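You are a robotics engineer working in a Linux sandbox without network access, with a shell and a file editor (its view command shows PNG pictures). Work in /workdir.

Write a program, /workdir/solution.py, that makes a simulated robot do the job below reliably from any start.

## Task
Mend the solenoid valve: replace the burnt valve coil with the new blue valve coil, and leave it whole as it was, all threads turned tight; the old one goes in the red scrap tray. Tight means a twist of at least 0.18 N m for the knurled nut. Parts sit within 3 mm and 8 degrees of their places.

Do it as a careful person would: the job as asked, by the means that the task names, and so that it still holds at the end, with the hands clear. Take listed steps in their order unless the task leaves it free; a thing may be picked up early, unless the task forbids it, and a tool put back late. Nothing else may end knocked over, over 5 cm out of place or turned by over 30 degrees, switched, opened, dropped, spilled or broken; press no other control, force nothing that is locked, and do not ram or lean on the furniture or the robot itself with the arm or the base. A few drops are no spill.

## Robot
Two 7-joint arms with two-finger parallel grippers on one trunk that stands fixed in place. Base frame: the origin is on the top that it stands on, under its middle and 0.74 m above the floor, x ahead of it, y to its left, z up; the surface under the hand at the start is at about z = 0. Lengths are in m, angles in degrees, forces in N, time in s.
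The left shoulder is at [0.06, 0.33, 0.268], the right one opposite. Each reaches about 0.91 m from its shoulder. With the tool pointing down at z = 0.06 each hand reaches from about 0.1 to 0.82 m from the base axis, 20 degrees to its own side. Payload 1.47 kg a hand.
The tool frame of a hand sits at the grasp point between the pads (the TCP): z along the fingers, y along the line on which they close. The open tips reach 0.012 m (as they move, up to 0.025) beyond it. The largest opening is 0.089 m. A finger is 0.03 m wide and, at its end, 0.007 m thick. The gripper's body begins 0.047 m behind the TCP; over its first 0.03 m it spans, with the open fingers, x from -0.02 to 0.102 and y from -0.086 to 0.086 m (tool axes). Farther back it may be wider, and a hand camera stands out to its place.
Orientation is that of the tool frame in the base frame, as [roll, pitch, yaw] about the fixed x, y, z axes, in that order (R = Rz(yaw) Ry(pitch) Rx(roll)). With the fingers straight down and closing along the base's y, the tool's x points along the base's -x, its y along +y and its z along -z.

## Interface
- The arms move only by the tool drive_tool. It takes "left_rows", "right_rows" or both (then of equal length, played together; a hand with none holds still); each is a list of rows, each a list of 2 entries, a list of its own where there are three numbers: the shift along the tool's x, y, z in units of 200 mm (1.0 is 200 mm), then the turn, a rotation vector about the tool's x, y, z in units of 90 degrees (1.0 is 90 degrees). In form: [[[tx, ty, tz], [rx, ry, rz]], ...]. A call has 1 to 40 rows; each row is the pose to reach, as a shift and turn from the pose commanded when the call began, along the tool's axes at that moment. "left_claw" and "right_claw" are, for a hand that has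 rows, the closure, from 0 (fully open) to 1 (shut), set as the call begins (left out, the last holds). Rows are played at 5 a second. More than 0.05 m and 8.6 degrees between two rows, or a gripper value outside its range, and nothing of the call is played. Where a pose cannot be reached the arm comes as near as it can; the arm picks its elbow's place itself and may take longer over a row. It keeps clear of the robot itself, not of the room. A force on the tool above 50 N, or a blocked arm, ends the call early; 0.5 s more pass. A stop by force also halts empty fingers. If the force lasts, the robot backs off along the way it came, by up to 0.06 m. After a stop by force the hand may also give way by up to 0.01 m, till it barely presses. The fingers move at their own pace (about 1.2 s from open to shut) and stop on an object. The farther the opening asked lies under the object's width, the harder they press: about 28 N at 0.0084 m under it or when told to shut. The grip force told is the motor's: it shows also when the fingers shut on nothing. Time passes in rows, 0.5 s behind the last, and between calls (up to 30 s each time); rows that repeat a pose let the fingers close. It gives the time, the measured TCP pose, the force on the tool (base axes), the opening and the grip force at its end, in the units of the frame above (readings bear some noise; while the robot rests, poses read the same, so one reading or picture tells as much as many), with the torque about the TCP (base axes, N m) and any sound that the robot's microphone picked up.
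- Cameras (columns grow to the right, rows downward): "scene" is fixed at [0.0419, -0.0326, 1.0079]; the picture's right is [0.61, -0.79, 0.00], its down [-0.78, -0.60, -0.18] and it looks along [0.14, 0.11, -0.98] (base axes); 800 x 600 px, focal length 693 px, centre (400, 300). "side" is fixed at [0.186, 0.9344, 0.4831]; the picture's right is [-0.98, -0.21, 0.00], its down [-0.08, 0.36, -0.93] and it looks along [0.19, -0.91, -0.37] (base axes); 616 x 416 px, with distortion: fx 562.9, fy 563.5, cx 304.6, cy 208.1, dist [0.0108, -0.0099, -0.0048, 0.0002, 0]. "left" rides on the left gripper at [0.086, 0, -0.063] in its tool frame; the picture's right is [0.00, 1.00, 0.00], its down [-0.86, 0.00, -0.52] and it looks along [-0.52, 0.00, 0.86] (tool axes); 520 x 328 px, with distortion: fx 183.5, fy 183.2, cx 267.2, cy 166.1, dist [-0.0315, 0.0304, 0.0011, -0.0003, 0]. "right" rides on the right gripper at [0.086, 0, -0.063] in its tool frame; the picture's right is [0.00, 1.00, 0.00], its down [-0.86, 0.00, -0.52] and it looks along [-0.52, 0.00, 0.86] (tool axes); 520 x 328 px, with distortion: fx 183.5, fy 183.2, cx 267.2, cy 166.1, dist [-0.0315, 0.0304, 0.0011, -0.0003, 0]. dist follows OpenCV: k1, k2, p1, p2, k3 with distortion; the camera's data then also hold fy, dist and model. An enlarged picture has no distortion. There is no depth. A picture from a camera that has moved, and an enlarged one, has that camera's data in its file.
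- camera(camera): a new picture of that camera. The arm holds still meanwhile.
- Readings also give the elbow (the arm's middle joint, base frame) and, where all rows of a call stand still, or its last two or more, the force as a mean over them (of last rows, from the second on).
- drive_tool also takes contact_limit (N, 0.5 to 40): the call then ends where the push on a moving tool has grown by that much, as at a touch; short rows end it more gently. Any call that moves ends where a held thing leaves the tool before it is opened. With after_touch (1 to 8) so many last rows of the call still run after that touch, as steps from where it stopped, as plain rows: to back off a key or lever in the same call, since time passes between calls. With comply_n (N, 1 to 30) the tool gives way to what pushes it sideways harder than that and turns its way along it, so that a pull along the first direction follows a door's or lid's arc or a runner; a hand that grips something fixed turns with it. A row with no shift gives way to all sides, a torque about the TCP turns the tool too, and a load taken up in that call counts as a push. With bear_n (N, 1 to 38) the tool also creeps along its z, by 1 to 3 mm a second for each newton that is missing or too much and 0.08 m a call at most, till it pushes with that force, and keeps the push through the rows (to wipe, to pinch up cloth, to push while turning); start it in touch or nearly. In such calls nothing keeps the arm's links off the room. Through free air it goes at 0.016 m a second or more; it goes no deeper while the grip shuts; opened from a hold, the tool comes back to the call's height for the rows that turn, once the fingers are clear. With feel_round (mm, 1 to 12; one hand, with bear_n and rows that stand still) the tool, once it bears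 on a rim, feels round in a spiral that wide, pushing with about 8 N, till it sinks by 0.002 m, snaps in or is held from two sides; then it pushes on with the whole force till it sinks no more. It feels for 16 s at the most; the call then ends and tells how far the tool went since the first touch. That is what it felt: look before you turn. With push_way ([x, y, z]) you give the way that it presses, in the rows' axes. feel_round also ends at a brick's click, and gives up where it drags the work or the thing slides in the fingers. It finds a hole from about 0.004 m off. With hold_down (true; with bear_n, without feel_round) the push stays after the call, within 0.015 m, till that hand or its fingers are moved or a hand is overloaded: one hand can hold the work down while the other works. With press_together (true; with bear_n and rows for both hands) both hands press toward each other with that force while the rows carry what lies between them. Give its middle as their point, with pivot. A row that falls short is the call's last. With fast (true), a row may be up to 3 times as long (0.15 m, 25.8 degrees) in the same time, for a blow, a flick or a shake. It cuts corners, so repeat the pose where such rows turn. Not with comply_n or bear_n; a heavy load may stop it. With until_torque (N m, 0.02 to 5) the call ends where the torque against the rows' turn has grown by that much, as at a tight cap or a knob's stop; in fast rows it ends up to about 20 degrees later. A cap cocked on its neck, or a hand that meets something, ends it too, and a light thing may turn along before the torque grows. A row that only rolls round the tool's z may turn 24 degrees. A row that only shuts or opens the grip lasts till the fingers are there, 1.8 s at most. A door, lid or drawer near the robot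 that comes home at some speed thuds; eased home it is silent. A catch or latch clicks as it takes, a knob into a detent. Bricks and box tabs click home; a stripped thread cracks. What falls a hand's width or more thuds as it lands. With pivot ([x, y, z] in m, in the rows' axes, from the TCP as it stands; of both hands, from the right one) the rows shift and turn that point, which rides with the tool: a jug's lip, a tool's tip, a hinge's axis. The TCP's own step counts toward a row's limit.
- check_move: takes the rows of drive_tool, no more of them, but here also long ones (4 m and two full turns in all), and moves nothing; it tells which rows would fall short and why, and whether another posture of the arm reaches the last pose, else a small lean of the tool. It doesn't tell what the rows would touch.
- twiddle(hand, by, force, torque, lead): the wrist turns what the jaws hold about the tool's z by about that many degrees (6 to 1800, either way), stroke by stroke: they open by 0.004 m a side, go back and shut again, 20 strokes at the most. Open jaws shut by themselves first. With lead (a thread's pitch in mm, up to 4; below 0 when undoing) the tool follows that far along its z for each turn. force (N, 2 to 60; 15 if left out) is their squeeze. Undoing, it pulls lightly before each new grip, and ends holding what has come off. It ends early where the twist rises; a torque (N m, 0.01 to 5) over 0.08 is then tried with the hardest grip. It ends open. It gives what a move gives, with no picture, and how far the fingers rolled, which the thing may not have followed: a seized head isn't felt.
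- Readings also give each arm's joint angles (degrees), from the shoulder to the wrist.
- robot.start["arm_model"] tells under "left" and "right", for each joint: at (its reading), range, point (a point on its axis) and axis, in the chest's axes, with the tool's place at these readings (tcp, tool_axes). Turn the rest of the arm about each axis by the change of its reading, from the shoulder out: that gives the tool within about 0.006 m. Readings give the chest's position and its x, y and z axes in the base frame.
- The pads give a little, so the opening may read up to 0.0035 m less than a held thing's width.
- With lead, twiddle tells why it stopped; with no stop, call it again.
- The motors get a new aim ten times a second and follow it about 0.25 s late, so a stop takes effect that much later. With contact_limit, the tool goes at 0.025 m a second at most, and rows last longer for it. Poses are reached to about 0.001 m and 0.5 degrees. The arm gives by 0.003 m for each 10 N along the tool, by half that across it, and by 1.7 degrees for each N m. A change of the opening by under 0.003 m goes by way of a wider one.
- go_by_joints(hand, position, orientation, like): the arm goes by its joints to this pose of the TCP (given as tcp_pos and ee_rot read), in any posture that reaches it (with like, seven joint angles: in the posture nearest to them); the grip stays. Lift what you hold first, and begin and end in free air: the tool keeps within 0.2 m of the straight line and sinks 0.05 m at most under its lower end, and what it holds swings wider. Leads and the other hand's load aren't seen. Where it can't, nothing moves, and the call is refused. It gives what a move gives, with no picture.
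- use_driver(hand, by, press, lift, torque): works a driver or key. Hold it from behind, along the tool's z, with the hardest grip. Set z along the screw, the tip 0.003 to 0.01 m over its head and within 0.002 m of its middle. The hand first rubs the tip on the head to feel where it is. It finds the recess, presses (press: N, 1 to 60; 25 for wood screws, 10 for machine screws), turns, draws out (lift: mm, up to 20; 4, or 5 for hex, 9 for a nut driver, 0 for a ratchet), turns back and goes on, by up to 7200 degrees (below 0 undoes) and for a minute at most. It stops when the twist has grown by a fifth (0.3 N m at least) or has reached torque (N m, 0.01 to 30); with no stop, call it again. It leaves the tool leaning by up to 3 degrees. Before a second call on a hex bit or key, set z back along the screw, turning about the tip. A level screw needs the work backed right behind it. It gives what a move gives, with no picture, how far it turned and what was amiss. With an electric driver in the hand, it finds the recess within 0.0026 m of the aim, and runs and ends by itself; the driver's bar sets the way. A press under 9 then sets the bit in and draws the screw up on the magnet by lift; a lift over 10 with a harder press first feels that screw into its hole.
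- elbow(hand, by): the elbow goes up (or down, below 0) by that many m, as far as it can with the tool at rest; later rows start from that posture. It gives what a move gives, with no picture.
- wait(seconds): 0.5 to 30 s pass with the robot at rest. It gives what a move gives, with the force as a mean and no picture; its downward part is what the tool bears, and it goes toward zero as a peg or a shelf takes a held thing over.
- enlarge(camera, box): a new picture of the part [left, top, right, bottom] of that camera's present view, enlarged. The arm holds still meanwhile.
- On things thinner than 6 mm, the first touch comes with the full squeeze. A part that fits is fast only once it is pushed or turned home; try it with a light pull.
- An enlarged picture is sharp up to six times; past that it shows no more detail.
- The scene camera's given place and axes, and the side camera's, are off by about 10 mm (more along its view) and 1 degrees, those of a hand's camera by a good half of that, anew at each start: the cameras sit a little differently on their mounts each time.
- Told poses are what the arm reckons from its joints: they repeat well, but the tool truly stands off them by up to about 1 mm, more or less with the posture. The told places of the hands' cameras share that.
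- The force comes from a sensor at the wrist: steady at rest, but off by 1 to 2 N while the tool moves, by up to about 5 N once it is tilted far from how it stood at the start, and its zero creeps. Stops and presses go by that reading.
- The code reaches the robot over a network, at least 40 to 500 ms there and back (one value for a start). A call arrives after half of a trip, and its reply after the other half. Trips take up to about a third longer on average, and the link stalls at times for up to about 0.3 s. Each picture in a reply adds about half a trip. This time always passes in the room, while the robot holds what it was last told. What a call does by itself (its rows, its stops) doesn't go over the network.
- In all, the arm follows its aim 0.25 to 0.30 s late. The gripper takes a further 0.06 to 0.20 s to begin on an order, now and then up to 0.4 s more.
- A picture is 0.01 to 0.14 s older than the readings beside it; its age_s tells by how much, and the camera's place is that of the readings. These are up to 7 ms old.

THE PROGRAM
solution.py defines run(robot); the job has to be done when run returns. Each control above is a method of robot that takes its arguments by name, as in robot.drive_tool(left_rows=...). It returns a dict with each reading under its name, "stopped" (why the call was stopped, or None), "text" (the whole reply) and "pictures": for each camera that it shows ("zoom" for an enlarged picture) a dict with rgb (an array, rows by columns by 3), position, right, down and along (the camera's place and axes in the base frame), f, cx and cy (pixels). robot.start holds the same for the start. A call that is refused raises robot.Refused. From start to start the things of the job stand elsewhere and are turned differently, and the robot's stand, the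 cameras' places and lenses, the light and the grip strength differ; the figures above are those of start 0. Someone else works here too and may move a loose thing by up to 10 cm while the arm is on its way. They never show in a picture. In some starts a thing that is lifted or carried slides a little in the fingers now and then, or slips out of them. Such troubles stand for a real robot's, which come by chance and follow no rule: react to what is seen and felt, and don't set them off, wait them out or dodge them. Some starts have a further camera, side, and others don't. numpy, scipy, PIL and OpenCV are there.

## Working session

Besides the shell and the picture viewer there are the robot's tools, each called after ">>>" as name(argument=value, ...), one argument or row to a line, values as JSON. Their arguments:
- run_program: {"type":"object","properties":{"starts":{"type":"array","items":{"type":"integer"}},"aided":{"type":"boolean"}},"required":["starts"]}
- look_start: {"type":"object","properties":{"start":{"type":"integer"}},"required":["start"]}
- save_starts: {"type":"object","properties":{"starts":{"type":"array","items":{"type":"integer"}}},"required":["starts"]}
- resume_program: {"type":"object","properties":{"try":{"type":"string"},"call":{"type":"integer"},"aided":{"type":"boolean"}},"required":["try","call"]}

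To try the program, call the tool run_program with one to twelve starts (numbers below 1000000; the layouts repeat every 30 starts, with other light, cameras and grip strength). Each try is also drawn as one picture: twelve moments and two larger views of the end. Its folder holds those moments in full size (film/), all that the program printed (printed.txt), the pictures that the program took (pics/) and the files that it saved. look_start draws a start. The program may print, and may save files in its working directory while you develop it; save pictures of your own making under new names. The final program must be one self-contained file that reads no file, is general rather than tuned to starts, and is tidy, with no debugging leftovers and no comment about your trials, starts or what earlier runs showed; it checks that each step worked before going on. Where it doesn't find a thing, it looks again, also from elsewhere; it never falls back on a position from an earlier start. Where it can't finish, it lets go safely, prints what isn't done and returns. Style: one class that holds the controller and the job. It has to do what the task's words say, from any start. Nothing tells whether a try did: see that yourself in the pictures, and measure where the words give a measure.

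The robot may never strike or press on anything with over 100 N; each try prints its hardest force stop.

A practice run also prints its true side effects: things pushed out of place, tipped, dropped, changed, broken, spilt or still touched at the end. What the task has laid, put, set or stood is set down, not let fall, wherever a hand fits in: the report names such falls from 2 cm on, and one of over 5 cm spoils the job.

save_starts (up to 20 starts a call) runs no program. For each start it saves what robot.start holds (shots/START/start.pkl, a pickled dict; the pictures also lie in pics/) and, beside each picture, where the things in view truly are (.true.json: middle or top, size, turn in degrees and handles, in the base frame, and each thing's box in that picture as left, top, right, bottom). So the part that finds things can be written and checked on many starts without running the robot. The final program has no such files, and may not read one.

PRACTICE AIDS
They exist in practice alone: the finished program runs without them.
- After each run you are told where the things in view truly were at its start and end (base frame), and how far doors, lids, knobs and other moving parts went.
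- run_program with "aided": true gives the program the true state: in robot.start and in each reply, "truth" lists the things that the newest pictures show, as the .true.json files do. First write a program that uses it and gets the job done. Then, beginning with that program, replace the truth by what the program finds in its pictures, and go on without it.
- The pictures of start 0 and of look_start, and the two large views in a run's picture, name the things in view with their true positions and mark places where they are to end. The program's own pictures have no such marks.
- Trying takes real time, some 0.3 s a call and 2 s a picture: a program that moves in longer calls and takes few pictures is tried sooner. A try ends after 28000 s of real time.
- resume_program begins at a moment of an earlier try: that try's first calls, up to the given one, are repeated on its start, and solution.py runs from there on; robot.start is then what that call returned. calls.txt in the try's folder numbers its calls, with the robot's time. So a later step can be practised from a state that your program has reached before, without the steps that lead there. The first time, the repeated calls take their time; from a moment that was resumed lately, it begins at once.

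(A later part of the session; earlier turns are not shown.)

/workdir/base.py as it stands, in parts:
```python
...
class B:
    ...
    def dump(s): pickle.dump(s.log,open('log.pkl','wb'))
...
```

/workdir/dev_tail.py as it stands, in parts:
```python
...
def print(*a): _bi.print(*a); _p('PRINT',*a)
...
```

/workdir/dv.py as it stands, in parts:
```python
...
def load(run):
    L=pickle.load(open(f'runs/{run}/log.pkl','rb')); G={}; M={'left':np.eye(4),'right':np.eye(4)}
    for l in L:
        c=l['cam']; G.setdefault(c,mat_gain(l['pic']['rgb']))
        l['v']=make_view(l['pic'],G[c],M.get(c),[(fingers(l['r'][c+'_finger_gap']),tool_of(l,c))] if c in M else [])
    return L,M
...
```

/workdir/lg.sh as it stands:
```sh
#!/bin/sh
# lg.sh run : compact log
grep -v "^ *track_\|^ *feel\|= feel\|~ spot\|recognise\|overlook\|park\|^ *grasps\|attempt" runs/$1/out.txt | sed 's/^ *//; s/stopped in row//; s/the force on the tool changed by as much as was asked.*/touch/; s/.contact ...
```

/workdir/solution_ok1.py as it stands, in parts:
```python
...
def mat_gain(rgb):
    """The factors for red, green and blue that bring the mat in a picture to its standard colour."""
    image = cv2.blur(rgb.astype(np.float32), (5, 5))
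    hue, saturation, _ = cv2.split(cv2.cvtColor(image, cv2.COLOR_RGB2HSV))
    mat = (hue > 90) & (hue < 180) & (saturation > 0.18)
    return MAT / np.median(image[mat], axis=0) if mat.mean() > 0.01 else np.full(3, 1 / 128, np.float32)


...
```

```bash
cd /workdir && ./lg.sh 026_start66 | head -190
```

```text
scrap_old_coil #0 #1 #2
put_aside
choose_hand (0.3338,0.1592,0.14) (0.2574,-0.05535,0.07)
= choose_hand None left
find old coil
> l {c0.0} t278 <332.7 160.0 149.8 y0.2 l0.2v> g88.8
inspect old coil [333.8 159.2  19. ]
> go_by l  t280 <364.0 133.5 108.8 y-39.9 l0.2v> g88.8 q [36, -9, -3, 149, -1, 41, -6]
> go_by l  t281 <364.4 133.8 135.1 y-39.8 l0.1v> g88.8 q [32, -13, 1, 147, 0, 46, -7] #3
> go_by l  t285 <313.4 194.2 134.9 y120.2 l0.2v> g88.8 q [28, -29, 0, 161, 0, 48, 148]
> go_by l  t286 <313.6 194.2 108.4 y120.1 l0.1v> g88.8 q [28, -25, 0, 163, 0, 42, 148]
> go_by l  t287 <313.7 194.3 135.0 y120.1 l0.3v> g88.8 q [28, -29, 0, 161, 0, 48, 148] #4
> go_by l  t293 <303.0 133.3 135.0 y-140.1 l0.2v> g88.8 q [40, -23, -1, 156, -1, 47, -101]
> go_by l  t294 <303.3 133.3 108.9 y-140.0 l0.2v> g88.8 q [40, -19, -1, 158, -1, 41, -100]
~ fit_part old coil (<334.9 158.7 15.1 y-176.0 l2.2>,0) TRUE [272, -31, 18] y29 t90 #5
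~ part_places old coil ([286.2 -20.   20. ]) TRUE [272, -31, 18] y29 t90 #6
inspect old coil [286.2 -20.   20. ]
> go_by l  t301 <305.9 -55.5 109.7 y-59.8 l0.1v> g88.8 q [56, 7, 1, 129, 0, 43, -2]
> go_by l  t306 <279.3 19.3 110.3 y99.8 l0.2v> g88.8 q [52, -6, 3, 145, 0, 41, 154] #7
> go_by l  t312 <248.7 -33.8 110.1 y-159.8 l0.1v> g88.8 q [59, -1, 4, 139, 0, 42, -97] #8
~ fit_part old coil (<275.2 -30.4 20.2 y-37.4 l89.5>,0.8861) TRUE [272, -31, 18] y29 t90 #9
= inspect <275.2 -30.4 20.2 y-37.4 l89.5> 
look_at_tray
> go_by l  t320 <257.7 -55.1 299.5 y-59.9 l0.0v> g88.8 q [60, -9, 2, 115, 0, 74, 3]
~ fe tray (<244.1 -69.3 0.0 y151.2 l0.0>,0.4667) TRUE [224, -107, 15] y-119 t0 #10
= track_tray False 
~ fe tray (<240.4 -76.0 0.0 y151.4 l0.0>,0.5) TRUE [224, -107, 15] y-119 t0 #11
= track_tray True 
= find <275.2 -30.4 20.2 y-37.4 l89.5> 
grip old coil <275.2 -30.4 20.2 y-37.4 l89.5> .
= grasps (<276.5 -29.7 33.1 y-61.0 l6.4v>,<277.9 -32.5 32.7 y-61.8 l15.4v>,<276.5 -29.7 33.1 y119.0 l6.4v>,..58) 
> go_by l  t323 <281.8 -26.5 82.4 y-61.0 l6.4v> g88.8 q [56, 5, 0, 138, 10, 38, -13]
> l {c0.26} t324 <281.2 -27.2 82.5 y-61.0 l6.4v> g65.9
recheck old coil <275.2 -30.4 20.2 y-37.4 l89.5>
~ fe old coil (<275.2 -30.5 20.2 y-37.4 l89.5>,0.9463) TRUE [272, -31, 18] y29 t90 #12
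= recheck <275.2 -30.5 20.2 y-37.4 l89.5> 
> l {6.0} t327 <278.5 -29.5 45.7 y-61.0 l6.5v> g65.9 STOP  10: touch
> l {6.0} t328 <278.3 -29.2 45.6 y-61.0 l6.7v> g65.9 STOP  3: touch
PRINT scrap_old_coil: the hand met something on the way to the old coil
> wait l {'seconds': 1.0} t330 <278.2 -29.3 45.7 y-61.0 l6.6v> g65.9 q [55, 10, 2, 139, 12, 32, -15]
retreat
> l  t334 <277.6 -29.2 149.3 y-61.0 l6.6v> g65.9
scrap_old_coil
put_aside
choose_hand (0.2752,-0.0304,0.14) (0.2404,-0.07602,0.07)
= choose_hand None left
find old coil
> l {c0.0} t335 <277.5 -29.1 149.3 y-61.1 l6.6v> g88.8
inspect old coil [275.2 -30.4  20.2]
> go_by l  t337 <294.6 -64.4 109.8 y-59.9 l0.1v> g88.8 q [56, 8, 3, 129, -1, 44, 0]
> go_by l  t341 <237.4 -16.5 110.4 y160.1 l0.2v> g88.8 q [53, -5, 10, 144, 2, 41, -138] #13
> go_by l  t347 <273.7 -31.8 118.4 y40.1 l25.1v> g88.8 q [68, 6, 3, 130, -29, 57, 129] #14
~ fit_part old coil (<275.4 -30.4 20.3 y-38.1 l89.6>,0.8961) TRUE [272, -31, 18] y29 t90 #15
= inspect <275.4 -30.4 20.3 y-38.1 l89.6> 
look_at_tray
> go_by l  t355 <240.7 -76.0 300.5 y-59.9 l0.1v> g88.8 q [63, -7, 2, 112, 0, 74, 6]
~ fe tray (<235.7 -84.7 0.0 y151.5 l0.0>,0.5833) TRUE [224, -107, 15] y-119 t0 #16
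= track_tray False 
~ fe tray (<234.5 -87.3 0.0 y151.4 l0.0>,0.6333) TRUE [224, -107, 15] y-119 t0 #17
= track_tray True 
= find <275.4 -30.4 20.3 y-38.1 l89.6> 
grip old coil <275.4 -30.4 20.3 y-38.1 l89.6> .
= grasps (<280.7 -30.1 36.2 y116.8 l24.1v>,<279.6 -28.1 37.3 y118.8 l22.1v>,<281.0 -30.9 37.0 y-64.0 l26.0v>,..54) 
> go_by l  t360 <301.2 -28.3 82.1 y117.1 l24.1v> g88.8 q [49, 16, -2, 122, 22, 60, 150]
> l {c0.32} t362 <301.0 -28.3 81.8 y116.8 l24.1v> g59.9
recheck old coil <275.4 -30.4 20.3 y-38.1 l89.6>
~ fe old coil (<275.0 -30.1 20.3 y-38.1 l89.6>,0.9671) TRUE [272, -31, 18] y29 t90 #18
= recheck <275.0 -30.1 20.3 y-38.1 l89.6> 
> l {6.0} t365 <281.2 -30.8 38.5 y116.7 l24.2v> g59.9 STOP  11: touch
> l {6.0} t366 <281.2 -30.1 38.2 y116.8 l24.1v> g60.5
PRINT scrap_old_coil: the hand met something on the way to the old coil
> wait l {'seconds': 1.0} t368 <281.2 -30.1 38.1 y116.8 l24.2v> g60.5 q [50, 20, 0, 125, 25, 52, 148]
retreat
> l  t372 <280.4 -29.5 159.6 y116.8 l24.2v> g59.9
scrap_old_coil
put_aside
choose_hand (0.2754,-0.03045,0.14) (0.2345,-0.08734,0.07)
= choose_hand None left
find old coil
> l {c0.0} t374 <280.4 -29.6 159.6 y116.8 l24.2v> g88.8
inspect old coil [275.4 -30.4  20.3]
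> go_by l  t378 <295.7 -65.0 110.0 y-59.9 l0.0v> g88.8 q [59, 8, 0, 129, 0, 44, -1]
> go_by l  t382 <281.6 8.8 110.5 y79.9 l0.1v> g88.8 q [56, -4, -1, 143, 0, 41, 136] #19
> go_by l  t388 <235.2 -30.9 110.4 y179.9 l0.2v> g88.8 q [63, -2, 1, 141, 0, 41, -116] #20
~ fit_part old coil (<275.2 -30.3 20.4 y-38.5 l89.6>,0.9173) TRUE [272, -31, 18] y29 t90 #21
= inspect <275.2 -30.3 20.4 y-38.5 l89.6> 
look_at_tray
> go_by l  t396 <234.7 -87.1 299.8 y-60.1 l0.3v> g88.8 q [58, -6, 9, 111, 1, 74, 6]
~ fe tray (<230.3 -92.4 0.0 y152.0 l0.0>,0.6667) TRUE [223, -106, 15] y-118 t0 #22
= track_tray True 
= find <275.2 -30.3 20.4 y-38.5 l89.6> 
grip old coil <275.2 -30.3 20.4 y-38.5 l89.6> .
= grasps (<282.7 -32.6 38.5 y-59.2 l24.5v>,<282.3 -31.6 38.8 y121.6 l26.3v>,<282.5 -34.3 42.1 y-64.0 l26.3v>,..24) 
> go_by l  t400 <295.0 -15.8 83.8 y-59.2 l24.8v> g88.8 q [48, 4, 0, 141, 42, 38, -46]
> l {c0.32} t401 <294.9 -16.0 83.8 y-59.2 l24.6v> g59.9
recheck old coil <275.2 -30.3 20.4 y-38.5 l89.6>
~ fe old coil (<275.2 -30.6 20.4 y-38.5 l89.6>,0.9379) TRUE [272, -31, 18] y29 t90 #23
= recheck <275.2 -30.6 20.4 y-38.5 l89.6> 
> l {6.0} t404 <283.6 -32.7 38.9 y-59.3 l24.3v> g59.9
> l {c1.0} t406 <283.3 -33.7 43.0 y-59.6 l25.0v> g40.5
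= grip None in_hand <-9.3 -1.1 18.2 y-135.5 l80.2> pitch 99.8
lift
> l  t408 <282.6 -32.9 63.3 y-59.5 l24.4v> g40.0
PRINT scrap_old_coil: a move fell short: out of reach
> wait l {'seconds': 1.0} t409 <282.7 -33.2 63.3 y-59.5 l24.4v> g40.0 q [49, 8, 2, 141, 46, 33, -47]
retreat
> l  t413 <283.0 -32.9 163.5 y-59.5 l24.4v> g40.0
scrap_old_coil
put_aside
hold_over ([300.   50.2   0. ],[280.   50.2   0. ],[240.   70.2   0. ],..6) 55
REFUSED  {'hand': 'left', 'position': [0.2961677190576774, 0.04135955503381725, 0.1635], 'orientation': [180.0, -54.99999999999999, 59.999999999999986], 'like': [73.84092
> go_by l  t415 <283.0 -33.4 250.5 y-59.4 l24.3v> g40.0 q [46, -13, 2, 131, 28, 61, -26]
REFUSED  {'hand': 'left', 'position': [0.2961677190576774, 0.04135955503381725, 0.25], 'orientation': [180.0, -54.99999999999999, 59.999999999999986], 'like': [74.8055729
REFUSED  {'hand': 'left', 'position': [0.3011101990020627, 0.040630175376193296, 0.2505], 'orientation': [180.0, -55.0, 90.0], 'like': [65.17172408985246, 21.147565438658
REFUSED  {'hand': 'left', 'position': [0.3011101990020627, 0.040630175376193296, 0.25], 'orientation': [180.0, -55.0, 90.0], 'like': [65.16795286871522, 21.1696741113881,
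REFUSED  {'hand': 'left', 'position': [0.33616771905767734, 0.02135955503381723, 0.2505], 'orientation': [180.0, -54.99999999999999, 59.999999999999986], 'like': [71.0784
REFUSED  {'hand': 'left', 'position': [0.33616771905767734, 0.02135955503381723, 0.25], 'orientation': [180.0, -54.99999999999999, 59.999999999999986], 'like': [71.072957
> go_by l  t419 <249.4 71.7 250.3 y179.9 l55.0v> g40.0 q [35, 6, -3, 114, 27, 108, -152]
> go_by l  t420 <249.5 71.2 74.5 y-179.8 l55.1v> g40.0 q [31, 24, 3, 122, 27, 84, -161]
set_down 0
~ fit_held old coil (<241.6 69.9 47.0 y-133.3 l45.6>,0.9704) TRUE [240, 74, 45] y-125 t45 #24
= track_held True in_hand <-18.0 -1.2 22.3 y-132.3 l79.3> pitch 100.7
> l {3.0} t425 <249.8 71.1 55.7 y-179.9 l55.1v> g40.0 STOP  12: touch
> l {3.0} t426 <249.8 71.1 55.7 y-179.9 l55.2v> g40.0 STOP  2: touch
release
> l {c0.37} t427 <249.8 71.1 55.7 y-179.9 l55.2v> g55.9
> l  t428 <282.8 71.6 78.7 y-179.9 l55.1v> g56.4
choose_hand (0.2418,0.06983,0.14) (0.2303,-0.09236,0.07)
= choose_hand None left
find old coil
> l {c0.0} t430 <282.7 71.5 78.6 y-179.9 l55.2v> g88.8
inspect old coil [241.8  69.8  28.2]
> go_by l  t434 <261.9 35.0 118.2 y-60.0 l0.1v> g88.8 q [54, -12, 2, 149, 1, 42, -5]
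> go_by l  t438 <235.1 109.3 118.4 y100.0 l0.1v> g88.8 q [48, -28, 4, 163, 2, 45, 150] #25
> go_by l  t445 <203.5 56.2 117.9 y-159.8 l0.1v> g88.8 q [64, -22, -1, 158, -1, 44, -97] #26
~ fit_part old coil (<271.4 67.9 19.5 y-142.3 l0.2>,0.9384) TRUE [269, 72, 19] y-142 t0 #27
= inspect <271.4 67.9 19.5 y-142.3 l0.2> 
look_at_tray
> go_by l  t453 <230.0 -92.6 300.0 y-59.9 l0.4v> g88.8 q [63, -5, 5, 110, 0, 74, 8]
~ fe tray (<225.2 -107.9 0.0 y150.7 l0.0>,1) TRUE [226, -107, 15] y-119 t0 #28
= track_tray False 
~ fe tray (<225.2 -107.9 0.0 y150.7 l0.0>,1) TRUE [226, -107, 15] y-119 t0 #29
= track_tray True 
= find <271.4 67.9 19.5 y-142.3 l0.2> 
grip old coil <271.4 67.9 19.5 y-142.3 l0.2> .
= grasps (<271.4 67.9 32.5 y-52.3 l0.1v>,<271.4 67.9 32.5 y-52.3 l0.2v>,<271.4 67.9 32.5 y-67.3 l0.1v>,..176) 
> go_by l  t458 <271.6 68.2 82.3 y-52.2 l0.1v> g88.8 q [53, -10, -2, 155, -1, 35, -1]
> l {c0.42} t460 <271.7 68.1 82.4 y-52.2 l0.1v> g52.1
recheck old coil <271.4 67.9 19.5 y-142.3 l0.2>
~ fe old coil (<271.2 67.8 19.5 y-142.3 l0.2>,0.8824) TRUE [269, 72, 19] y-142 t0 #30
= recheck <271.2 67.8 19.5 y-142.3 l0.2> 
> l {6.0} t463 <270.9 67.8 32.4 y-52.2 l0.1v> g52.1
> l {c1.0} t464 <271.1 67.8 32.7 y-52.2 l0.1v> g40.0
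= grip None in_hand <0.2 -0.3 12.9 y90.1 l0.1v> pitch 0.1
lift
> l  t466 <270.6 67.9 57.6 y-52.2 l0.1v> g40.0
~ fit_held old coil (<270.1 68.0 44.2 y-142.3 l2.4>,0.8857) TRUE [268, 72, 44] y-142 t0 #31
= track_held True in_hand <-0.4 0.3 13.4 y90.1 l2.5v> pitch -2.5
hold_over_tray
hold_over ([ 225.2 -107.9    4. ]) -0.1
> go_by l  t467 <270.5 68.2 100.0 y-52.2 l0.1v> g40.0 q [53, -13, -2, 154, 0, 39, -1]
> go_by l  t469 <227.0 -107.2 100.3 y-60.0 l0.1v> g40.0 q [67, 10, 2, 127, 0, 43, 9]
> go_by l  t471 <225.5 -108.0 67.3 y-60.0 l0.1v> g40.0 q [67, 14, 2, 128, -1, 38, 10]
~ fe tray (<224.9 -108.3 0.0 y151.0 l0.0>,0.9583) TRUE [226, -107, 15] y-119 t0 #32
= track_tray True 
set_down 0.004
~ fit_held old coil (<225.1 -108.2 53.9 y-150.0 l0.1>,0.8714) TRUE [223, -104, 54] y-150 t0 #33
= track_held True in_hand <-0.0 0.5 13.4 y90.0 l0.2v> pitch -0.2
> l {3.0} t476 <225.5 -108.0 36.8 y-60.0 l0.1v> g40.0 STOP  18: touch
> l {3.0} t477 <225.2 -107.5 36.9 y-60.0 l0.2v> g40.0 STOP  3: touch
release
> l {c0.37} t478 <225.6 -108.2 37.0 y-60.0 l0.2v> g55.9
> l  t479 <225.6 -108.1 76.7 y-60.0 l0.1v> g55.9
recheck old coil <224.7 -107.7 23.5 y-150.0 l0.1>
~ fe old coil (<225.2 -108.3 23.5 y-150.0 l0.1>,0.9632) TRUE [223, -104, 23] y-150 t0 #34
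= recheck <225.2 -108.3 23.5 y-150.0 l0.1> 
straighten_tray
choose_hand (0.2249,-0.1083,0.07)
= choose_hand None left
look_at_tray
> go_by l  t481 <224.2 -108.3 300.1 y-60.0 l0.0v> g55.9 q [64, -2, 5, 108, 0, 75, 9]
~ fe tray (<225.4 -107.5 0.0 y150.7 l0.0>,0.8961) TRUE [226, -108, 15] y-119 t0 #35
= track_tray True 
slide tray (<0.0 63.0 36.0 y0.0 l0.0v>,<0.0 63.0 36.0 y180.0 l0.0v>,<-63.0 0.0 36.0 y90.0 l0.0v>,..8) 0.026 <257.4 -55.3 0.0 y148.8 l0.0>
> l {c0.71} t483 <224.3 -108.5 299.9 y-60.0 l0.2v> g25.9
> go_by l  t484 <256.2 -52.2 86.0 y-29.4 l0.4v> g25.9 q [60, 6, 3, 136, -1, 38, 34]
> l {6.0} t487 <256.0 -52.9 35.9 y-29.4 l0.3v> g25.9
> l {c1.0} t489 <256.1 -52.8 35.8 y-29.4 l0.3v> g4.1
> l {25.0} t493 <290.3 -1.4 35.6 y-31.0 l0.2v> g4.1
> l {c0.71} t494 <290.0 -1.4 36.7 y-31.5 l0.2v> g25.9
```

View /workdir/runs/026_start66/film.png

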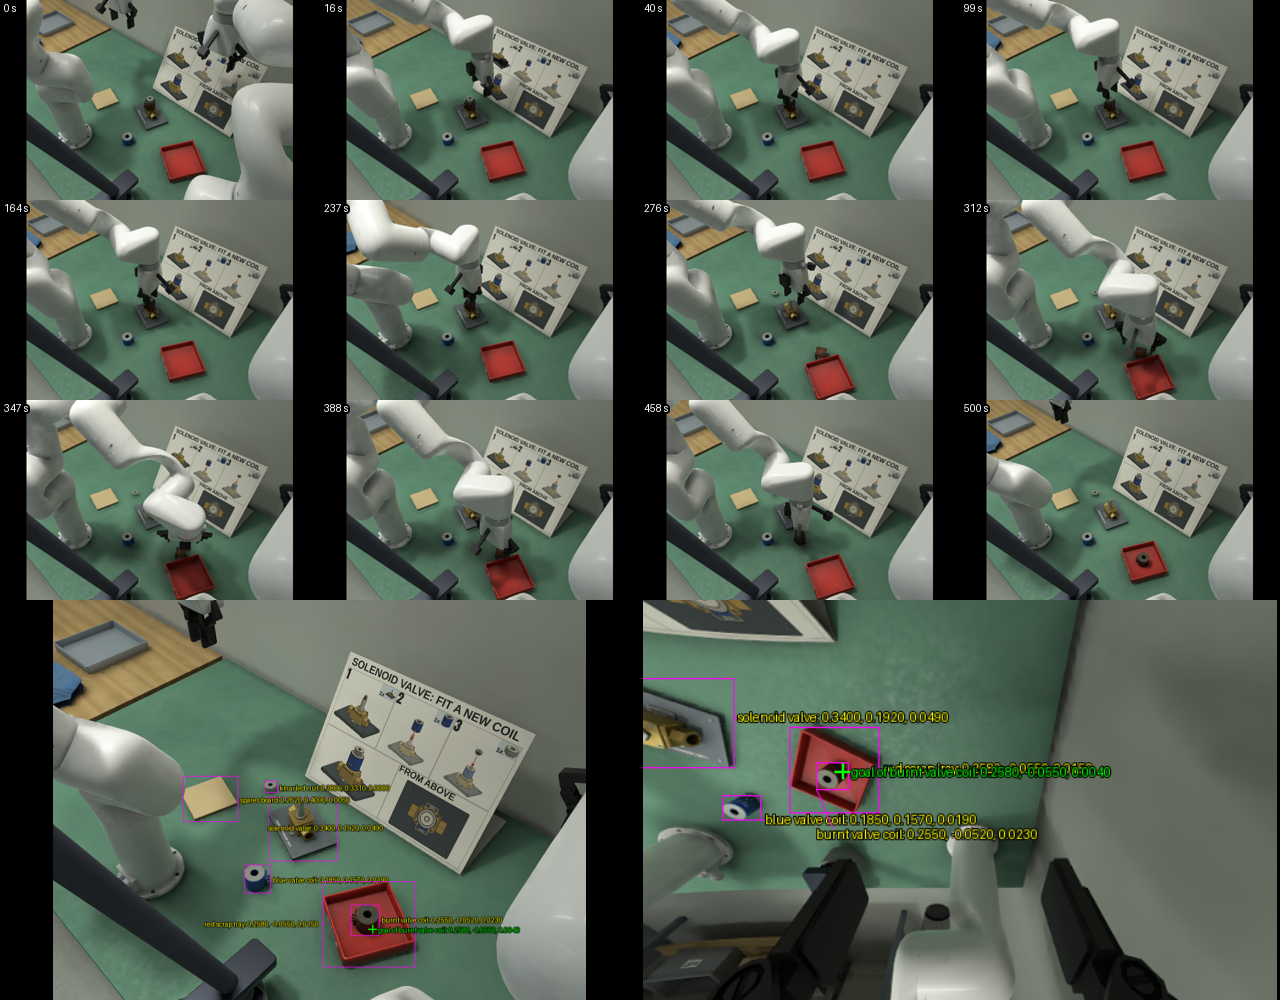

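```bash
cd /workdir && cat src/c_search.py; cat dv.py
```

```text
def evidence(view, colour):
    """How much each pixel speaks for a face of a colour. Bare mat speaks against all but a cap, which mirrors it."""
    if colour == "paper":
        return -mask(view, "green")
    if colour == "cap":
        return 0.4 * mask(view, "cap") - 0.6 * (mask(view, "blue") + mask(view, "brown"))
    return mask(view, colour) - 0.3 - 0.4 * (colour != "green") * mask(view, "green")


def colour_score(shape, poses, views):
    """For many poses: the evidence in the pictures, summed over the faces that they show."""
    patches = shape.patches
    score = np.zeros(len(poses))
    for colour in sorted(set(patches.colour)):
        index = np.flatnonzero(patches.colour == colour)
        stride = next(n for n in (1, 5, 7, 11) if len(index) < 160 * n)
        points = patches.point[index[::stride]] @ poses[:, :3, :3].transpose(0, 2, 1) + poses[:, None, :3, 3]
        areas = stride * patches.area[index[::stride]] @ poses[:, :3, :3].transpose(0, 2, 1)
        for view in views:
            facing = np.maximum((areas * unit(eye(view)[:3, 3] - points)).sum(axis=2), 0)
            score += (facing * read(evidence(view, colour), project(view, points))).sum(axis=1)
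    return score


def edge_score(shape, poses, views):
    """For many poses: how many of the model's edge samples lie on a contrast, less those that don't."""
    edges = shape.edges
    index = np.flatnonzero(edges.border)[::2]
    points, tangents, normals = (column[index] @ poses[:, :3, :3].transpose(0, 2, 1)
                                 for column in (edges.point, edges.tangent, edges.normal))
    points = points + poses[:, None, :3, 3]
    score = np.zeros(len(poses))
    for view in views:
        toward = eye(view)[:3, 3] - points
        pixel = np.median(np.linalg.norm(toward[:, 0], axis=1)) / view.focus[0]
        image = cv2.GaussianBlur(view.image, (0, 0), 0.6 * MM / pixel)
        across = unit(np.cross(tangents, toward)) * max(MM, pixel)
        step = read(image, project(view, points + across), np.nan) - read(image, project(view, points - across), np.nan)
        tint = step - step.mean(axis=2, keepdims=True)
        strength = np.linalg.norm(step, axis=2) / 0.3 + np.linalg.norm(tint, axis=2) / 0.1
        score += np.nansum(((normals * toward).sum(axis=2) > 0) * (np.tanh(strength) - 0.5), axis=1)
    return score


def scatter(poses, spread, twist, freedom, rng):
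    """Poses shaken at random by about a distance and an angle."""
    shake = rng.normal(size=(len(poses), 6)) * np.repeat([spread, twist], 3) * freedom
    shaken = poses.copy()
    shaken[:, :3, 3] += shake[:, :3]
    shaken[:, :3, :3] = Rotation.from_rotvec(shake[:, 3:], degrees=True).as_matrix() @ poses[:, :3, :3]
    return shaken


def climb(score, shape, guesses, views, freedom, spread, twist, keep=12):
    """Improve the best of many guessed poses by ever smaller random steps; gives them best first."""
    rng = np.random.default_rng(0)
    values = np.concatenate([score(shape, some, views) for some in np.array_split(guesses, len(guesses) // 1000 + 1)])
    poses = guesses[np.argsort(-values)[:keep]]
    for size in 0.8 ** np.arange(12):
        tries = scatter(np.repeat(poses, 16, axis=0), spread * size, twist * size, freedom, rng)
        tries[::16] = poses
        values = score(shape, tries, views).reshape(-1, 16)
        poses = tries[16 * np.arange(len(poses)) + values.argmax(axis=1)]
    return poses[np.argsort(-values.max(axis=1))]


def blobs(view, image_mask, height, least, most):
    """The middles, on a level plane, of those patches of a mask whose area in m2 is within bounds."""
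    _, _, stats, middles = cv2.connectedComponentsWithStats(image_mask.astype(np.uint8))
    if len(middles) < 2:
        return np.zeros((0, 3))
    points = on_level(view, middles[1:], height)
    depth = apply(inverse(eye(view)), points)[:, 2]
    areas = stats[1:, cv2.CC_STAT_AREA] * (depth / view.focus[0]) ** 2
    return points[(areas > least) & (areas < most)]


# Each thing's telling colour, and about how high above the mat that colour shows.
LOOKS = {
    "tray": ("red", 0.015), "valve": ("brass", 0.035), "board": ("wood", 0.01),
    "new coil": ("blue", 0.02), "old coil": ("brown", 0.02), "nut": ("steel", 0.015),
}
SCORES = {"new coil": colour_score, "old coil": colour_score, "nut": edge_score}


def spot_leaflet(views):
    """The pose of the leaflet, which stands somewhere ahead and faces the robot."""
    grid = itertools.product(np.arange(0.35, 0.75, 0.025), np.arange(-0.5, 0.51, 0.05), range(-120, -59, 12))
    guesses = np.array([shift(x, y) @ turn(z=yaw) for x, y, yaw in grid])
    return climb(colour_score, MODELS["leaflet"], guesses, views, FLAT, 0.02, 6)[0]


def spot(name, view, allowed):
    """The pose of a thing that stands flat on the mat, from one picture, and the share of its edges met."""
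    colour, height = LOOKS[name]
    places = blobs(view, mask(view, colour), height, 6e-5, 1.0)
    places = places[allowed(view, places)]
    if not len(places):
        return None, 0.0
    rng = np.random.default_rng(0)
    guesses = np.array([shift(x, y) for x, y, _ in places])[rng.integers(len(places), size=1500)]
    poses = climb(colour_score, MODELS[name], scatter(guesses, 0.02, 180, FLAT, rng), [view], FLAT, 0.01, 15)
    return fit_edges([(MODELS[name], np.eye(4))], poses[0], [view], FLAT, [8, 5, 4])


def mat_bounds(views):
    """The farthest x, and the least and greatest y, up to which the mat is seen."""
    seen = []
    for view in views:
        labels, count = ndimage.label(ndimage.binary_opening(mask(view, "green"), iterations=2))
        large = np.bincount(labels.ravel())[labels] > labels.size / 100
        if count and (large & (labels > 0)).any():
            points = on_level(view, np.argwhere(large & (labels > 0))[::7, ::-1], 0.0)
            seen.append(points[unit(eye(view)[:3, 3] - points)[:, 2] > 0.45])
    seen = np.vstack(seen)
    return np.percentile(seen[:, 0], 99.9), *np.percentile(seen[:, 1], [0.1, 99.9])


def connector_support(name, pose, views, screens, reach):
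    """How many of the connector's edge samples are met in the pictures, less a part of all that are in sight."""
    support = 0.0
    for view in views:
        seen = measure_edges(CONNECTOR, pose, view, reach, [(BARRELS[name].solids, pose), *screens])
        support += (seen.weight * np.exp(-(2 * seen.offset / reach) ** 2) - 0.3).sum()
    return support


def find_connector(name, pose, views, screens):
    """A coil's pose turned about its axis, and over if need be, to where the connector shows; and the support."""
    if pose[2, 2] < 0:
        pose = pose @ turn(x=180)
    found = []
    for end in (0, 180):
        turns = [pose @ turn(z=angle) @ turn(y=end) for angle in range(0, 360, 6)]
        best = max(turns, key=lambda guess: connector_support(name, guess, views, screens, 2.5 * MM))
        turns = [best @ turn(z=angle) for angle in range(-20, 21)]
        found += [(guess, connector_support(name, guess, views, screens, MM) - (end > 0) * 5) for guess in turns]
    return max(found, key=lambda item: item[1])


def uncovered(view, screens):
    """1 where none of some (solids, pose) pairs shows in a picture, else 0."""
    free = np.ones(view.image.shape[:2], np.uint8)
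    for solids, pose in [*screens, *view.screens]:
        for solid in solids:
            corners = project(view, apply(pose, np.vstack([solid.foot, solid.top])))
            cv2.fillConvexPoly(free, cv2.convexHull(corners.astype(np.int32)), 0)
    return cv2.erode(free, None, iterations=2)


def part_places(name, views, allowed, near, screens=()):
    """Places where a loose part may lie, the likeliest first."""
    colour, height = LOOKS[name]
    found = []
    for view in views:
        coloured = ndimage.binary_opening(mask(view, colour) * uncovered(view, screens))
        places = blobs(view, coloured, height, 5e-5, 4e-3)
        found += list(places[allowed(view, places)])
    votes = [sum(np.exp(-np.linalg.norm(place - other) / 0.03) for other in found) - 3 * np.linalg.norm(place - near)
             for place in found]
    ranked = []
    for index in np.argsort(votes)[::-1]:
        if all(np.linalg.norm(found[index] - other) > 0.04 for other in ranked):
            ranked.append(found[index])
    return ranked


def refine_part(name, pose, views, screens):
    """A part's exact pose, from one that is near it, and the share of its edges met."""
    pose, share = fit_edges([(BARRELS[name], np.eye(4))], pose, views, ROUND, [6, 4, 3, 2, 1.5, 1, 1], screens)
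    if name != "nut":
        screens = [(BARRELS[name].solids, pose), *screens]
        pose, _ = fit_edges([(CONNECTOR, np.eye(4))], pose, views, SPIN, [2, 1.5, 1], screens)
    return pose, share


def rims(name, poses):
    """For many poses: a few points on a part's rims."""
    points = np.vstack([end[::len(end) // 8] for solid in BARRELS[name].solids for end in (solid.foot, solid.top)])
    return points @ poses[:, :3, :3].transpose(0, 2, 1) + poses[:, None, :3, 3]


def plausible(name, poses, point, valve):
    """Which of a part's poses are near a point, and sunk neither in the bench nor in the valve."""
    points = rims(name, poses)
    depth = -np.minimum(points[..., 2], clearance(MODELS["valve"].solids, valve, points)).min(axis=1)
    return (depth < 0.004) & (np.linalg.norm(poses[:, :3, 3] - point, axis=1) < 0.045)


def fit_barrel(name, point, views, screens, valve):
    """The pose of a part that lies any way up near a point, apart from its turn and which end is its top."""
    fits, rng = [(shift(*point), 0.0)], np.random.default_rng(0)
    for tilt, freedom, effort in ((0, LEVEL, 1), (180, LEVEL, 1), (90, LEVEL, 2), (0, FREE, 4)):
        guesses = scatter(np.repeat([shift(*point) @ turn(x=tilt)], 1500 * effort, axis=0), 0.014, 180, freedom, rng)
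        guesses[::2, 2, 3] -= rims(name, guesses[::2])[..., 2].min(axis=1)
        guesses = np.array([guesses[0], *guesses[plausible(name, guesses, point, valve)]])
        poses = climb(SCORES[name], BARRELS[name], guesses, views, freedom, 0.005, 20, 12 * effort)
        fits += [fit_edges([(BARRELS[name], np.eye(4))], pose, views, ROUND, [5, 3, 2, 1.5, 1], screens)
                 for pose in poses[plausible(name, poses, point, valve)][:effort]]
    poses, shares = map(np.array, zip(*fits))
    return poses[(shares * plausible(name, poses, point, valve)).argmax()]


def fit_part(name, point, views, screens, valve):
    """The pose of a part that lies any way up near a point, and the share of its edges met."""
    pose = fit_barrel(name, point, views, screens, valve)
    if name == "nut":
        ways = [pose, pose @ shift(z=0.004) @ turn(x=180)]
    else:
        ways = [find_connector(name, pose, views, screens)[0]]
    poses, shares = map(np.array, zip(*(refine_part(name, way, views, screens) for way in ways)))
    shares *= plausible(name, poses, point, valve)
    return poses[shares.argmax()], shares.max()


def fit_held(name, tool, in_hand, view):
    """The pose of a part that may have slid or, less likely, pivoted between the pads; and its share."""
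    def slid(angles, keep):
        slides = np.arange(-0.02, 0.021, 0.0015)
        guesses = np.array([tool @ shift(x, -in_hand[1, 3], z) @ about(in_hand, turn(y=angle))
                            for x, z, angle in itertools.product(slides, slides, angles)])
        return climb(SCORES[name], BARRELS[name], guesses, [view], SHIFTS, MM, 0, keep)

    before = tool @ in_hand
    fits = [refine_part(name, before, [view], [])]
    if fits[0][1] < 0.8 or apart(fits[0][0], before) > 0.005:
        fits += [fit_edges([(BARRELS[name], np.eye(4))], guess, [view], SHIFTS, [3, 2, 1, 1]) for guess in slid([0], 4)]
        fits += [refine_part(name, guess, [view], []) for guess in slid(range(-60, 61, 10), 24)]
    return max(fits, key=lambda fit: fit[1] - np.clip(lean(inverse(before) @ fit[0]) - 3, 0, 8) / 100)
import pickle,glob,time,mos
for f in sorted(glob.glob('src/[a-x]_*.py')): exec(compile(open(f).read(),f,'exec'))
np.set_printoptions(precision=2,suppress=True,linewidth=170)
def tool_of(l,h):
    T=shift(*l['r'][h+'_tcp_pos']); T[:3,:3]=Rotation.from_euler('xyz',l['r'][h+'_ee_rot'],degrees=True).as_matrix(); return T
def load(run):
    L=pickle.load(open(f'runs/{run}/log.pkl','rb')); G={}; M={'left':np.eye(4),'right':np.eye(4)}
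    for l in L:
        c=l['cam']; G.setdefault(c,mat_gain(l['pic']['rgb']))
        l['v']=make_view(l['pic'],G[c],M.get(c),[(fingers(l['r'][c+'_finger_gap']),tool_of(l,c))] if c in M else [])
    return L,M
def show(view,items,scale=1,reach=None):
    im=np.clip(view.image[:,:,::-1]*150,0,255).astype('u1'); im=cv2.resize(im,None,fx=scale,fy=scale,interpolation=cv2.INTER_CUBIC)
    for shape,pose in items:
        i,p,t,o=visible_edges(shape,pose,view,[(s.solids,q) for s,q in items])
        for u in (project(view,p)+0.5)*scale-0.5:
            if abs(u).max()<5000: cv2.circle(im,(int(u[0]*16),int(u[1]*16)),16,(255,0,255),-1,cv2.LINE_AA,4)
    return im
def pr(T): return f'{T[:3,3]*1000} yaw {heading(upright(T)[:3,0]):.1f} lean {lean(T):.1f}'
def load2(run):
    L=pickle.load(open(f'runs/{run}/log.pkl','rb')); G={}
    for l in L:
        c=l['cam']; G.setdefault(c,mat_gain(l['pic']['rgb']))
        l['v']=make_view(l['pic'],G[c],L[-1]['mounts'].get(c),[(fingers(l['r'][c+'_finger_gap']),tool_of(l,c))] if c in SIDES else [])
    return L
def items(l):
    it=[(MODELS[n],p) for n,p in l['things'].items()]
    if 'valve' in l['things']: it+=[(MODELS[n],l['things']['valve']@p) for n,p in l['fitted'].items()]
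    if l['held']: it.append((MODELS[l['held']],tool_of(l,l['cam'] if l['cam'] in SIDES else 'left')@l['in_hand']))
    return it
def job_at(l,hand='left',s=0):
    st=pickle.load(open(f'shots/{s%30}/start.pkl','rb')); j=ValveMender(SimpleNamespace(start=st)); j.readings.update(l['r']); j.hand=hand
    j.things=dict(l['things']); j.fitted=dict(l['fitted']); j.held=l['held']; j.in_hand=l['in_hand']; j.bounds=l['bounds']; beside(j); return j
def beside(self):
    for hand, other in itertools.permutations(SIDES):
        idle = arm_balls(self.arms[other], posture(self.arms[other], self.parking(other)), 0.089)
        self.beside[hand] = np.vstack([MAST, idle.upper, idle.fore, idle.hand])
def job_true(s):
    import lay
    T=lay.truth(s); st=pickle.load(open(f'shots/{s}/start.pkl','rb')); j=ValveMender(SimpleNamespace(start=st))
    for n,m in lay.NM.items():
        if m in T: t=T[m]; j.things[n]=shift(*t['centre'][:2],t['centre'][2]*(n=='new coil'))@turn(z=t['yaw'])
    j.bounds=(0.75,min(-0.44,j.things['valve'][1,3]-0.63),0.7); beside(j); return j
```

```bash
cd /workdir && cat src/b_vision.py; cat t29.py
```

```text
# ---------------------------------------------------------------- pictures

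MAT = np.array([0.72, 1.0, 0.82], np.float32)

# Hue, saturation and brightness ranges, in pictures balanced so that the green mat has the colour MAT.
COLOURS = {
    "green": ((120, 165), (0.16, 0.6), (0.2, 9)),
    "red": ((-15, 12), (0.45, 1), (0.2, 9)),
    "wood": ((30, 62), (0.2, 0.46), (0.55, 9)),
    "brass": ((36, 64), (0.44, 1), (0.2, 9)),
    "brown": ((10, 36), (0.35, 1), (0.1, 0.9)),
    "blue": ((205, 245), (0.4, 1), (0.12, 9)),
    "slate": ((-20, 340), (0, 0.2), (0.3, 1.6)),
    "dark": ((-20, 340), (0, 0.2), (0.1, 0.8)),
    "steel": ((-20, 340), (0, 0.15), (0.5, 9)),
    "cap": ((-20, 340), (0, 0.16), (0.2, 9)),
}

# The mix of red, green and blue that falls where one leaves a face of that colour; zeros for any change.
CONTRAST = {
    "red": (0.7, -0.7, 0), "wood": (1, -0.5, -0.5), "brass": (0.7, 0, -0.7), "blue": (0, -0.7, 0.7),
    "slate": (0.5, -1.2, 0.7), "paper": (1, -1, 0), "brown": (0, 0, 0), "steel": (0, 0, 0), "cap": (0, 0, 0),
}


def mat_gain(rgb):
    """The factors for red, green and blue that bring the mat in a picture to its standard colour."""
    image = cv2.blur(rgb.astype(np.float32), (5, 5))
    hue, saturation, _ = cv2.split(cv2.cvtColor(image, cv2.COLOR_RGB2HSV))
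    mat = (hue > 90) & (hue < 180) & (saturation > 0.18)
    return MAT / np.median(image[mat], axis=0) if mat.mean() > 0.01 else np.full(3, 1 / 128, np.float32)


def make_view(picture, gain, mount=None, screens=()):
    """A balanced picture with its camera.

    mount corrects the camera's told pose; screens are (solids, pose) pairs that may hide things.
    """
    told = shift(*picture["position"])
    told[:3, :3] = Rotation.from_matrix(np.c_[picture["right"], picture["down"], picture["along"]]).as_matrix()
    image = cv2.GaussianBlur(picture["rgb"].astype(np.float32) * gain, (0, 0), 0.8)
    return SimpleNamespace(image=image, told=told, mount=np.eye(4) if mount is None else mount,
                           focus=np.array([picture["f"], picture.get("fy", picture["f"])]),
                           centre=np.array([picture["cx"], picture["cy"]]) - 0.5,
                           distortion=picture.get("dist"), screens=list(screens), masks={})


def eye(view):
    return view.told @ view.mount


def project(view, points):
    """Pixels of points; those behind or far beside the camera fall outside the picture."""
    local = apply(inverse(eye(view)), points)
    plane = np.clip(local[..., :2] / np.maximum(local[..., 2:], 1e-4), -9, 9)
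    if view.distortion is not None:
        k1, k2, p1, p2, k3 = view.distortion
        square = (plane ** 2).sum(axis=-1, keepdims=True)
        radial = 1 + np.minimum(square, 3) * (k1 + np.minimum(square, 3) * (k2 + square * k3))
        plane = plane * (radial + 2 * plane @ np.array([[p2], [p1]])) + square * [p2, p1]
    return plane * view.focus + view.centre


def on_level(view, pixels, height):
    """Where the rays through pixels meet a level plane."""
    plane = (np.asarray(pixels, float) - view.centre) / view.focus
    if view.distortion is not None:
        plane = cv2.undistortPoints(plane[:, None], np.eye(3), np.array(view.distortion, float))[:, 0]
    camera = eye(view)
    rays = np.c_[plane, np.ones(len(plane))] @ camera[:3, :3].T
    return camera[:3, 3] + rays * (height - camera[2, 3]) / np.minimum(rays[:, 2:], -1e-3)


def read(image, pixels, outside=0.0):
    """The picture's values at pixels, interpolated."""
    flat = pixels.reshape(-1, 2).astype(np.float32)
    grid = np.pad(flat, ((0, 1024 - len(flat) % 1024), (0, 0))).reshape(-1, 1024, 2)
    values = cv2.remap(image, grid, None, cv2.INTER_LINEAR, borderValue=(outside,) * 4)
    return values.reshape((-1,) + image.shape[2:])[:len(flat)].reshape(pixels.shape[:-1] + image.shape[2:])


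def mask(view, colour):
    """1 where the picture has a colour, else 0."""
    if colour not in view.masks:
        hsv = cv2.cvtColor(view.image, cv2.COLOR_RGB2HSV)
        hsv[..., 0] = (hsv[..., 0] + 20) % 360 - 20
        low, high = np.transpose(COLOURS[colour])
        view.masks[colour] = ((hsv >= low) & (hsv <= high)).all(axis=2).astype(np.float32)
    return view.masks[colour]


# ---------------------------------------------------------------- fitting models to pictures

def visible_edges(shape, pose, view, screens):
    """The numbers of the edge samples that a camera sees, their points, tangents and outward ways."""
    edges, camera = shape.edges, eye(view)[:3, 3]
    toward = unit(apply(inverse(pose), camera) - edges.point)
    outline = (edges.beyond * toward).sum(axis=1) <= 0
    index = np.flatnonzero(((edges.normal * toward).sum(axis=1) > 0) & (edges.border | outline))
    points = apply(pose, edges.point[index])
    free = np.ones(len(index), bool)
    for solids, at in [(shape.solids, pose), *screens, *view.screens]:
        free &= ~crosses(solids, at, points, camera)
    for solid in shape.solids:
        if solid.colours[0] not in ("", "steel"):
            backed = crosses([solid], pose, points, 2 * points - camera) & outline[index]
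            free &= ~(backed & (edges.colour[index] == solid.colours[0]))
    index, points = index[free], points[free]
    tangents = edges.tangent[index] @ pose[:3, :3].T
    return index, points, tangents, unit(np.cross(tangents, camera - points))


def measure_edges(shape, pose, view, reach, screens=()):
    """For each visible edge sample, how far outward the picture shows its edge, and how clearly."""
    index, points, tangents, outward = visible_edges(shape, pose, view, screens)
    pixel = apart(pose, eye(view)) / view.focus[0]
    step = max(reach / 12, pixel / 2)
    across = np.arange(-14, 15)[:, None, None] * step * outward[:, None, None]
    along = np.arange(-2, 3)[:, None] * max(pixel, 0.3 * MM) * tangents[:, None, None]
    profile = read(view.image, project(view, points[:, None, None] + across + along), np.nan).mean(axis=2)
    inside = np.isfinite(profile[:, 10:19]).all(axis=(1, 2)) & (shape.edges.size[index] > 2 * reach)
    fall = np.nan_to_num(profile[:, :-2] - profile[:, 2:]) * max(1.0, 2 * pixel / step)
    contrast = np.array([CONTRAST[colour] for colour in shape.edges.colour[index]]).reshape(-1, 1, 3)
    strength = np.where(contrast.any(axis=2), (fall * contrast).sum(axis=2), 0.3 * np.linalg.norm(fall, axis=2))
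    left, middle, right = strength[:, :-2], strength[:, 1:-1], strength[:, 2:]
    peaks = np.where((middle >= left) & (middle >= right), middle, 0)
    best = (np.arange(len(index)), (peaks * np.exp(-(np.arange(-12, 13) / 10) ** 2)).argmax(axis=1))
    between = 0.5 * (right - left)[best] / np.maximum((2 * middle - left - right)[best], 1e-6)
    weight = np.clip((peaks[best] - 0.025) / 0.05, 0, 1)
    offset = (best[1] - 12 + np.clip(between, -0.5, 0.5)) * step
    return SimpleNamespace(index=index[inside], point=points[inside], outward=outward[inside],
                           offset=offset[inside], weight=weight[inside], pixel=pixel)


# Which shifts along the base's axes, and which turns about its own, a thing is free to make.
FREE = (1, 1, 1, 1, 1, 1)
FLAT = (1, 1, 0, 0, 0, 1)
FIRM = (1, 1, 0, 1, 1, 1)
LEVEL = (1, 1, 1, 0, 0, 1)
ROUND = (1, 1, 1, 1, 1, 0)
SPIN = (0, 0, 0, 0, 0, 1)
SHIFTS = (1, 1, 1, 0, 0, 0)


def fit_edges(group, pose, views, freedom, reaches, screens=(), mount=None):
    """Move a rigid group of (model, place) pairs till its edges lie on those of the pictures.

    freedom tells which shifts and turns are free; reaches are the search widths in mm, round by
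    round. A mount that the views share is fitted too, in place. Gives the pose and the share of
    the edges that were met.
    """
    for reach in reaches:
        rows, offsets, weights, grains = [], [], [], []
        around = [*screens, *((shape.solids, pose @ place) for shape, place in group)]
        for view, (shape, place) in itertools.product(views, group):
            seen = measure_edges(shape, pose @ place, view, reach * MM, around)
            camera = eye(view)
            way = seen.outward @ camera[:3, :3]
            of_thing = np.c_[seen.outward, np.cross(seen.point - pose[:3, 3], seen.outward) @ pose[:3, :3]] * freedom
            of_camera = -np.c_[way, np.cross(apply(inverse(camera), seen.point), way)] * (view.mount is mount)
            rows.append(np.c_[of_thing, of_camera])
            offsets.append(seen.offset)
            weights.append(seen.weight)
            grains.append(np.full(len(seen.offset), 0.15 * MM + 0.5 * seen.pixel))
        rows, offsets, weights, grains = map(np.concatenate, (rows, offsets, weights, grains))
        damping = np.diag(np.repeat([0.01, 0.1, 0.002, 0.003], 3) ** -2.0)
        change, drift = np.zeros(12), np.zeros(12)
        if mount is not None:
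            drift[6:] = *mount[:3, 3], *np.radians(rotation_vector(mount))
        for share in (0.6, 0.3, 0.15, 0.1):
            scale = np.maximum(grains, share * reach * MM)
            trust = weights / scale ** 2 / (1 + ((offsets - rows @ change) / (2 * scale)) ** 2) ** 2
            change = np.linalg.solve((rows.T * trust) @ rows + damping, (rows.T * trust) @ offsets - damping @ drift)
        pose = shift(*change[:3]) @ pose @ turn(*np.degrees(change[3:6]))
        if mount is not None:
            mount[:] = mount @ shift(*change[6:9]) @ turn(*np.degrees(change[9:]))
    met = (weights > 0.1) & (np.abs(offsets - rows @ change) < 3 * grains)
    return pose, met.sum() / max(len(met), 40 * len(views))

from dv import *
C=pickle.load(open('heldset.pkl','rb'))
def ev(name,tag):
    D=[];S=[]
    for T,H,v in C[name]:
        p,s=refine_part(name,T@H,[v],[]); d=(inverse(T)@p-H)[:3,3]*1000
        if s>0.75: D.append([*d,pitch_of(inverse(T)@p)-pitch_of(H)]); S.append(s)
    D=np.array(D); print(tag,len(D),'/',len(C[name]),np.median(D,0),1.48*np.median(abs(D-np.median(D,0)),0),round(np.mean(S),3))
ev('new coil','coil')
for R,b in ((13.75,5.25),(13.6,5.25),(13.5,5.25),(13.75,5.1),(13.6,5.1),(13.6,5.2)):
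    MODELS['nut']=BARRELS['nut']=model([rod(R,-3.5,7.5,"steel",sides=32),rod(9,-7.5,-3.5,"","steel",sides=24),mark(0,0,7.55,b),mark(0,0,-7.55,b,flip=180)],4)
    ev('nut',(R,b))
```

```bash
cd /workdir && cat > t30.py <<'E'
from dv import *
import os,sys
# collect tray pictures
C=[]
for r in sorted(os.listdir('runs')):
    if r<'017' or not os.path.exists(f'runs/{r}/log.pkl'): continue
    try: L=pickle.load(open(f'runs/{r}/log.pkl','rb'))
    except Exception: continue
    G={}
    for i,l in enumerate(L):
        c=l['cam']; G.setdefault(c,mat_gain(l['pic']['rgb']))
        if l['tag'].split('/')[-1] in('hold_over_tray','track_tray') and 'red scrap tray' in l['T']:
            l['gain']=G[c]; C.append((r,i,l))
    del L
pickle.dump(C,open('trayset.pkl','wb')); print(len(C),[(r,i) for r,i,l in C])
E
python3 t30.py
```

```text
64 [('017_start101', 35), ('017_start102', 35), ('017_start107', 35), ('017_start110', 35), ('017_start112', 35), ('017_start112', 36), ('017_start93', 35), ('017_start96', 35), ('017_start96', 36), ('017_start97', 35), ('017_start97', 36), ('017_start98', 35), ('018_start100', 35), ('018_start104', 35), ('018_start104', 36), ('018_start105', 35), ('018_start106', 35), ('018_start106', 36), ('018_start109', 35), ('018_start109', 36), ('018_start113', 35), ('018_start113', 36), ('018_start114', 35), ('018_start115', 39), ('018_start118', 35), ('018_start90', 35), ('018_start95', 35), ('018_start99', 35), ('018_start99', 36), ('021_start61', 35), ('021_start63', 34), ('021_start63', 35), ('021_start64', 35), ('021_start64', 36), ('021_start65', 35), ('021_start70', 35), ('021_start73', 35), ('021_start73', 36), ('021_start75', 35), ('021_start86', 35), ('023_start121', 35), ('023_start131', 35), ('023_start131', 36), ('025_start69', 77), ('025_start69',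 78), ('025_start72', 84), ('025_start72', 86), ('025_start76', 66), ('025_start76', 68), ('025_start77', 82), ('025_start80', 66), ('025_start80', 67), ('025_start83', 65), ('025_start83', 67), ('026_start66', 10), ('026_start66', 11), ('026_start66', 16), ('026_start66', 17), ('026_start66', 22), ('026_start66', 28), ('026_start66', 29), ('026_start66', 32), ('026_start66', 35), ('026_start66', 36)]
```

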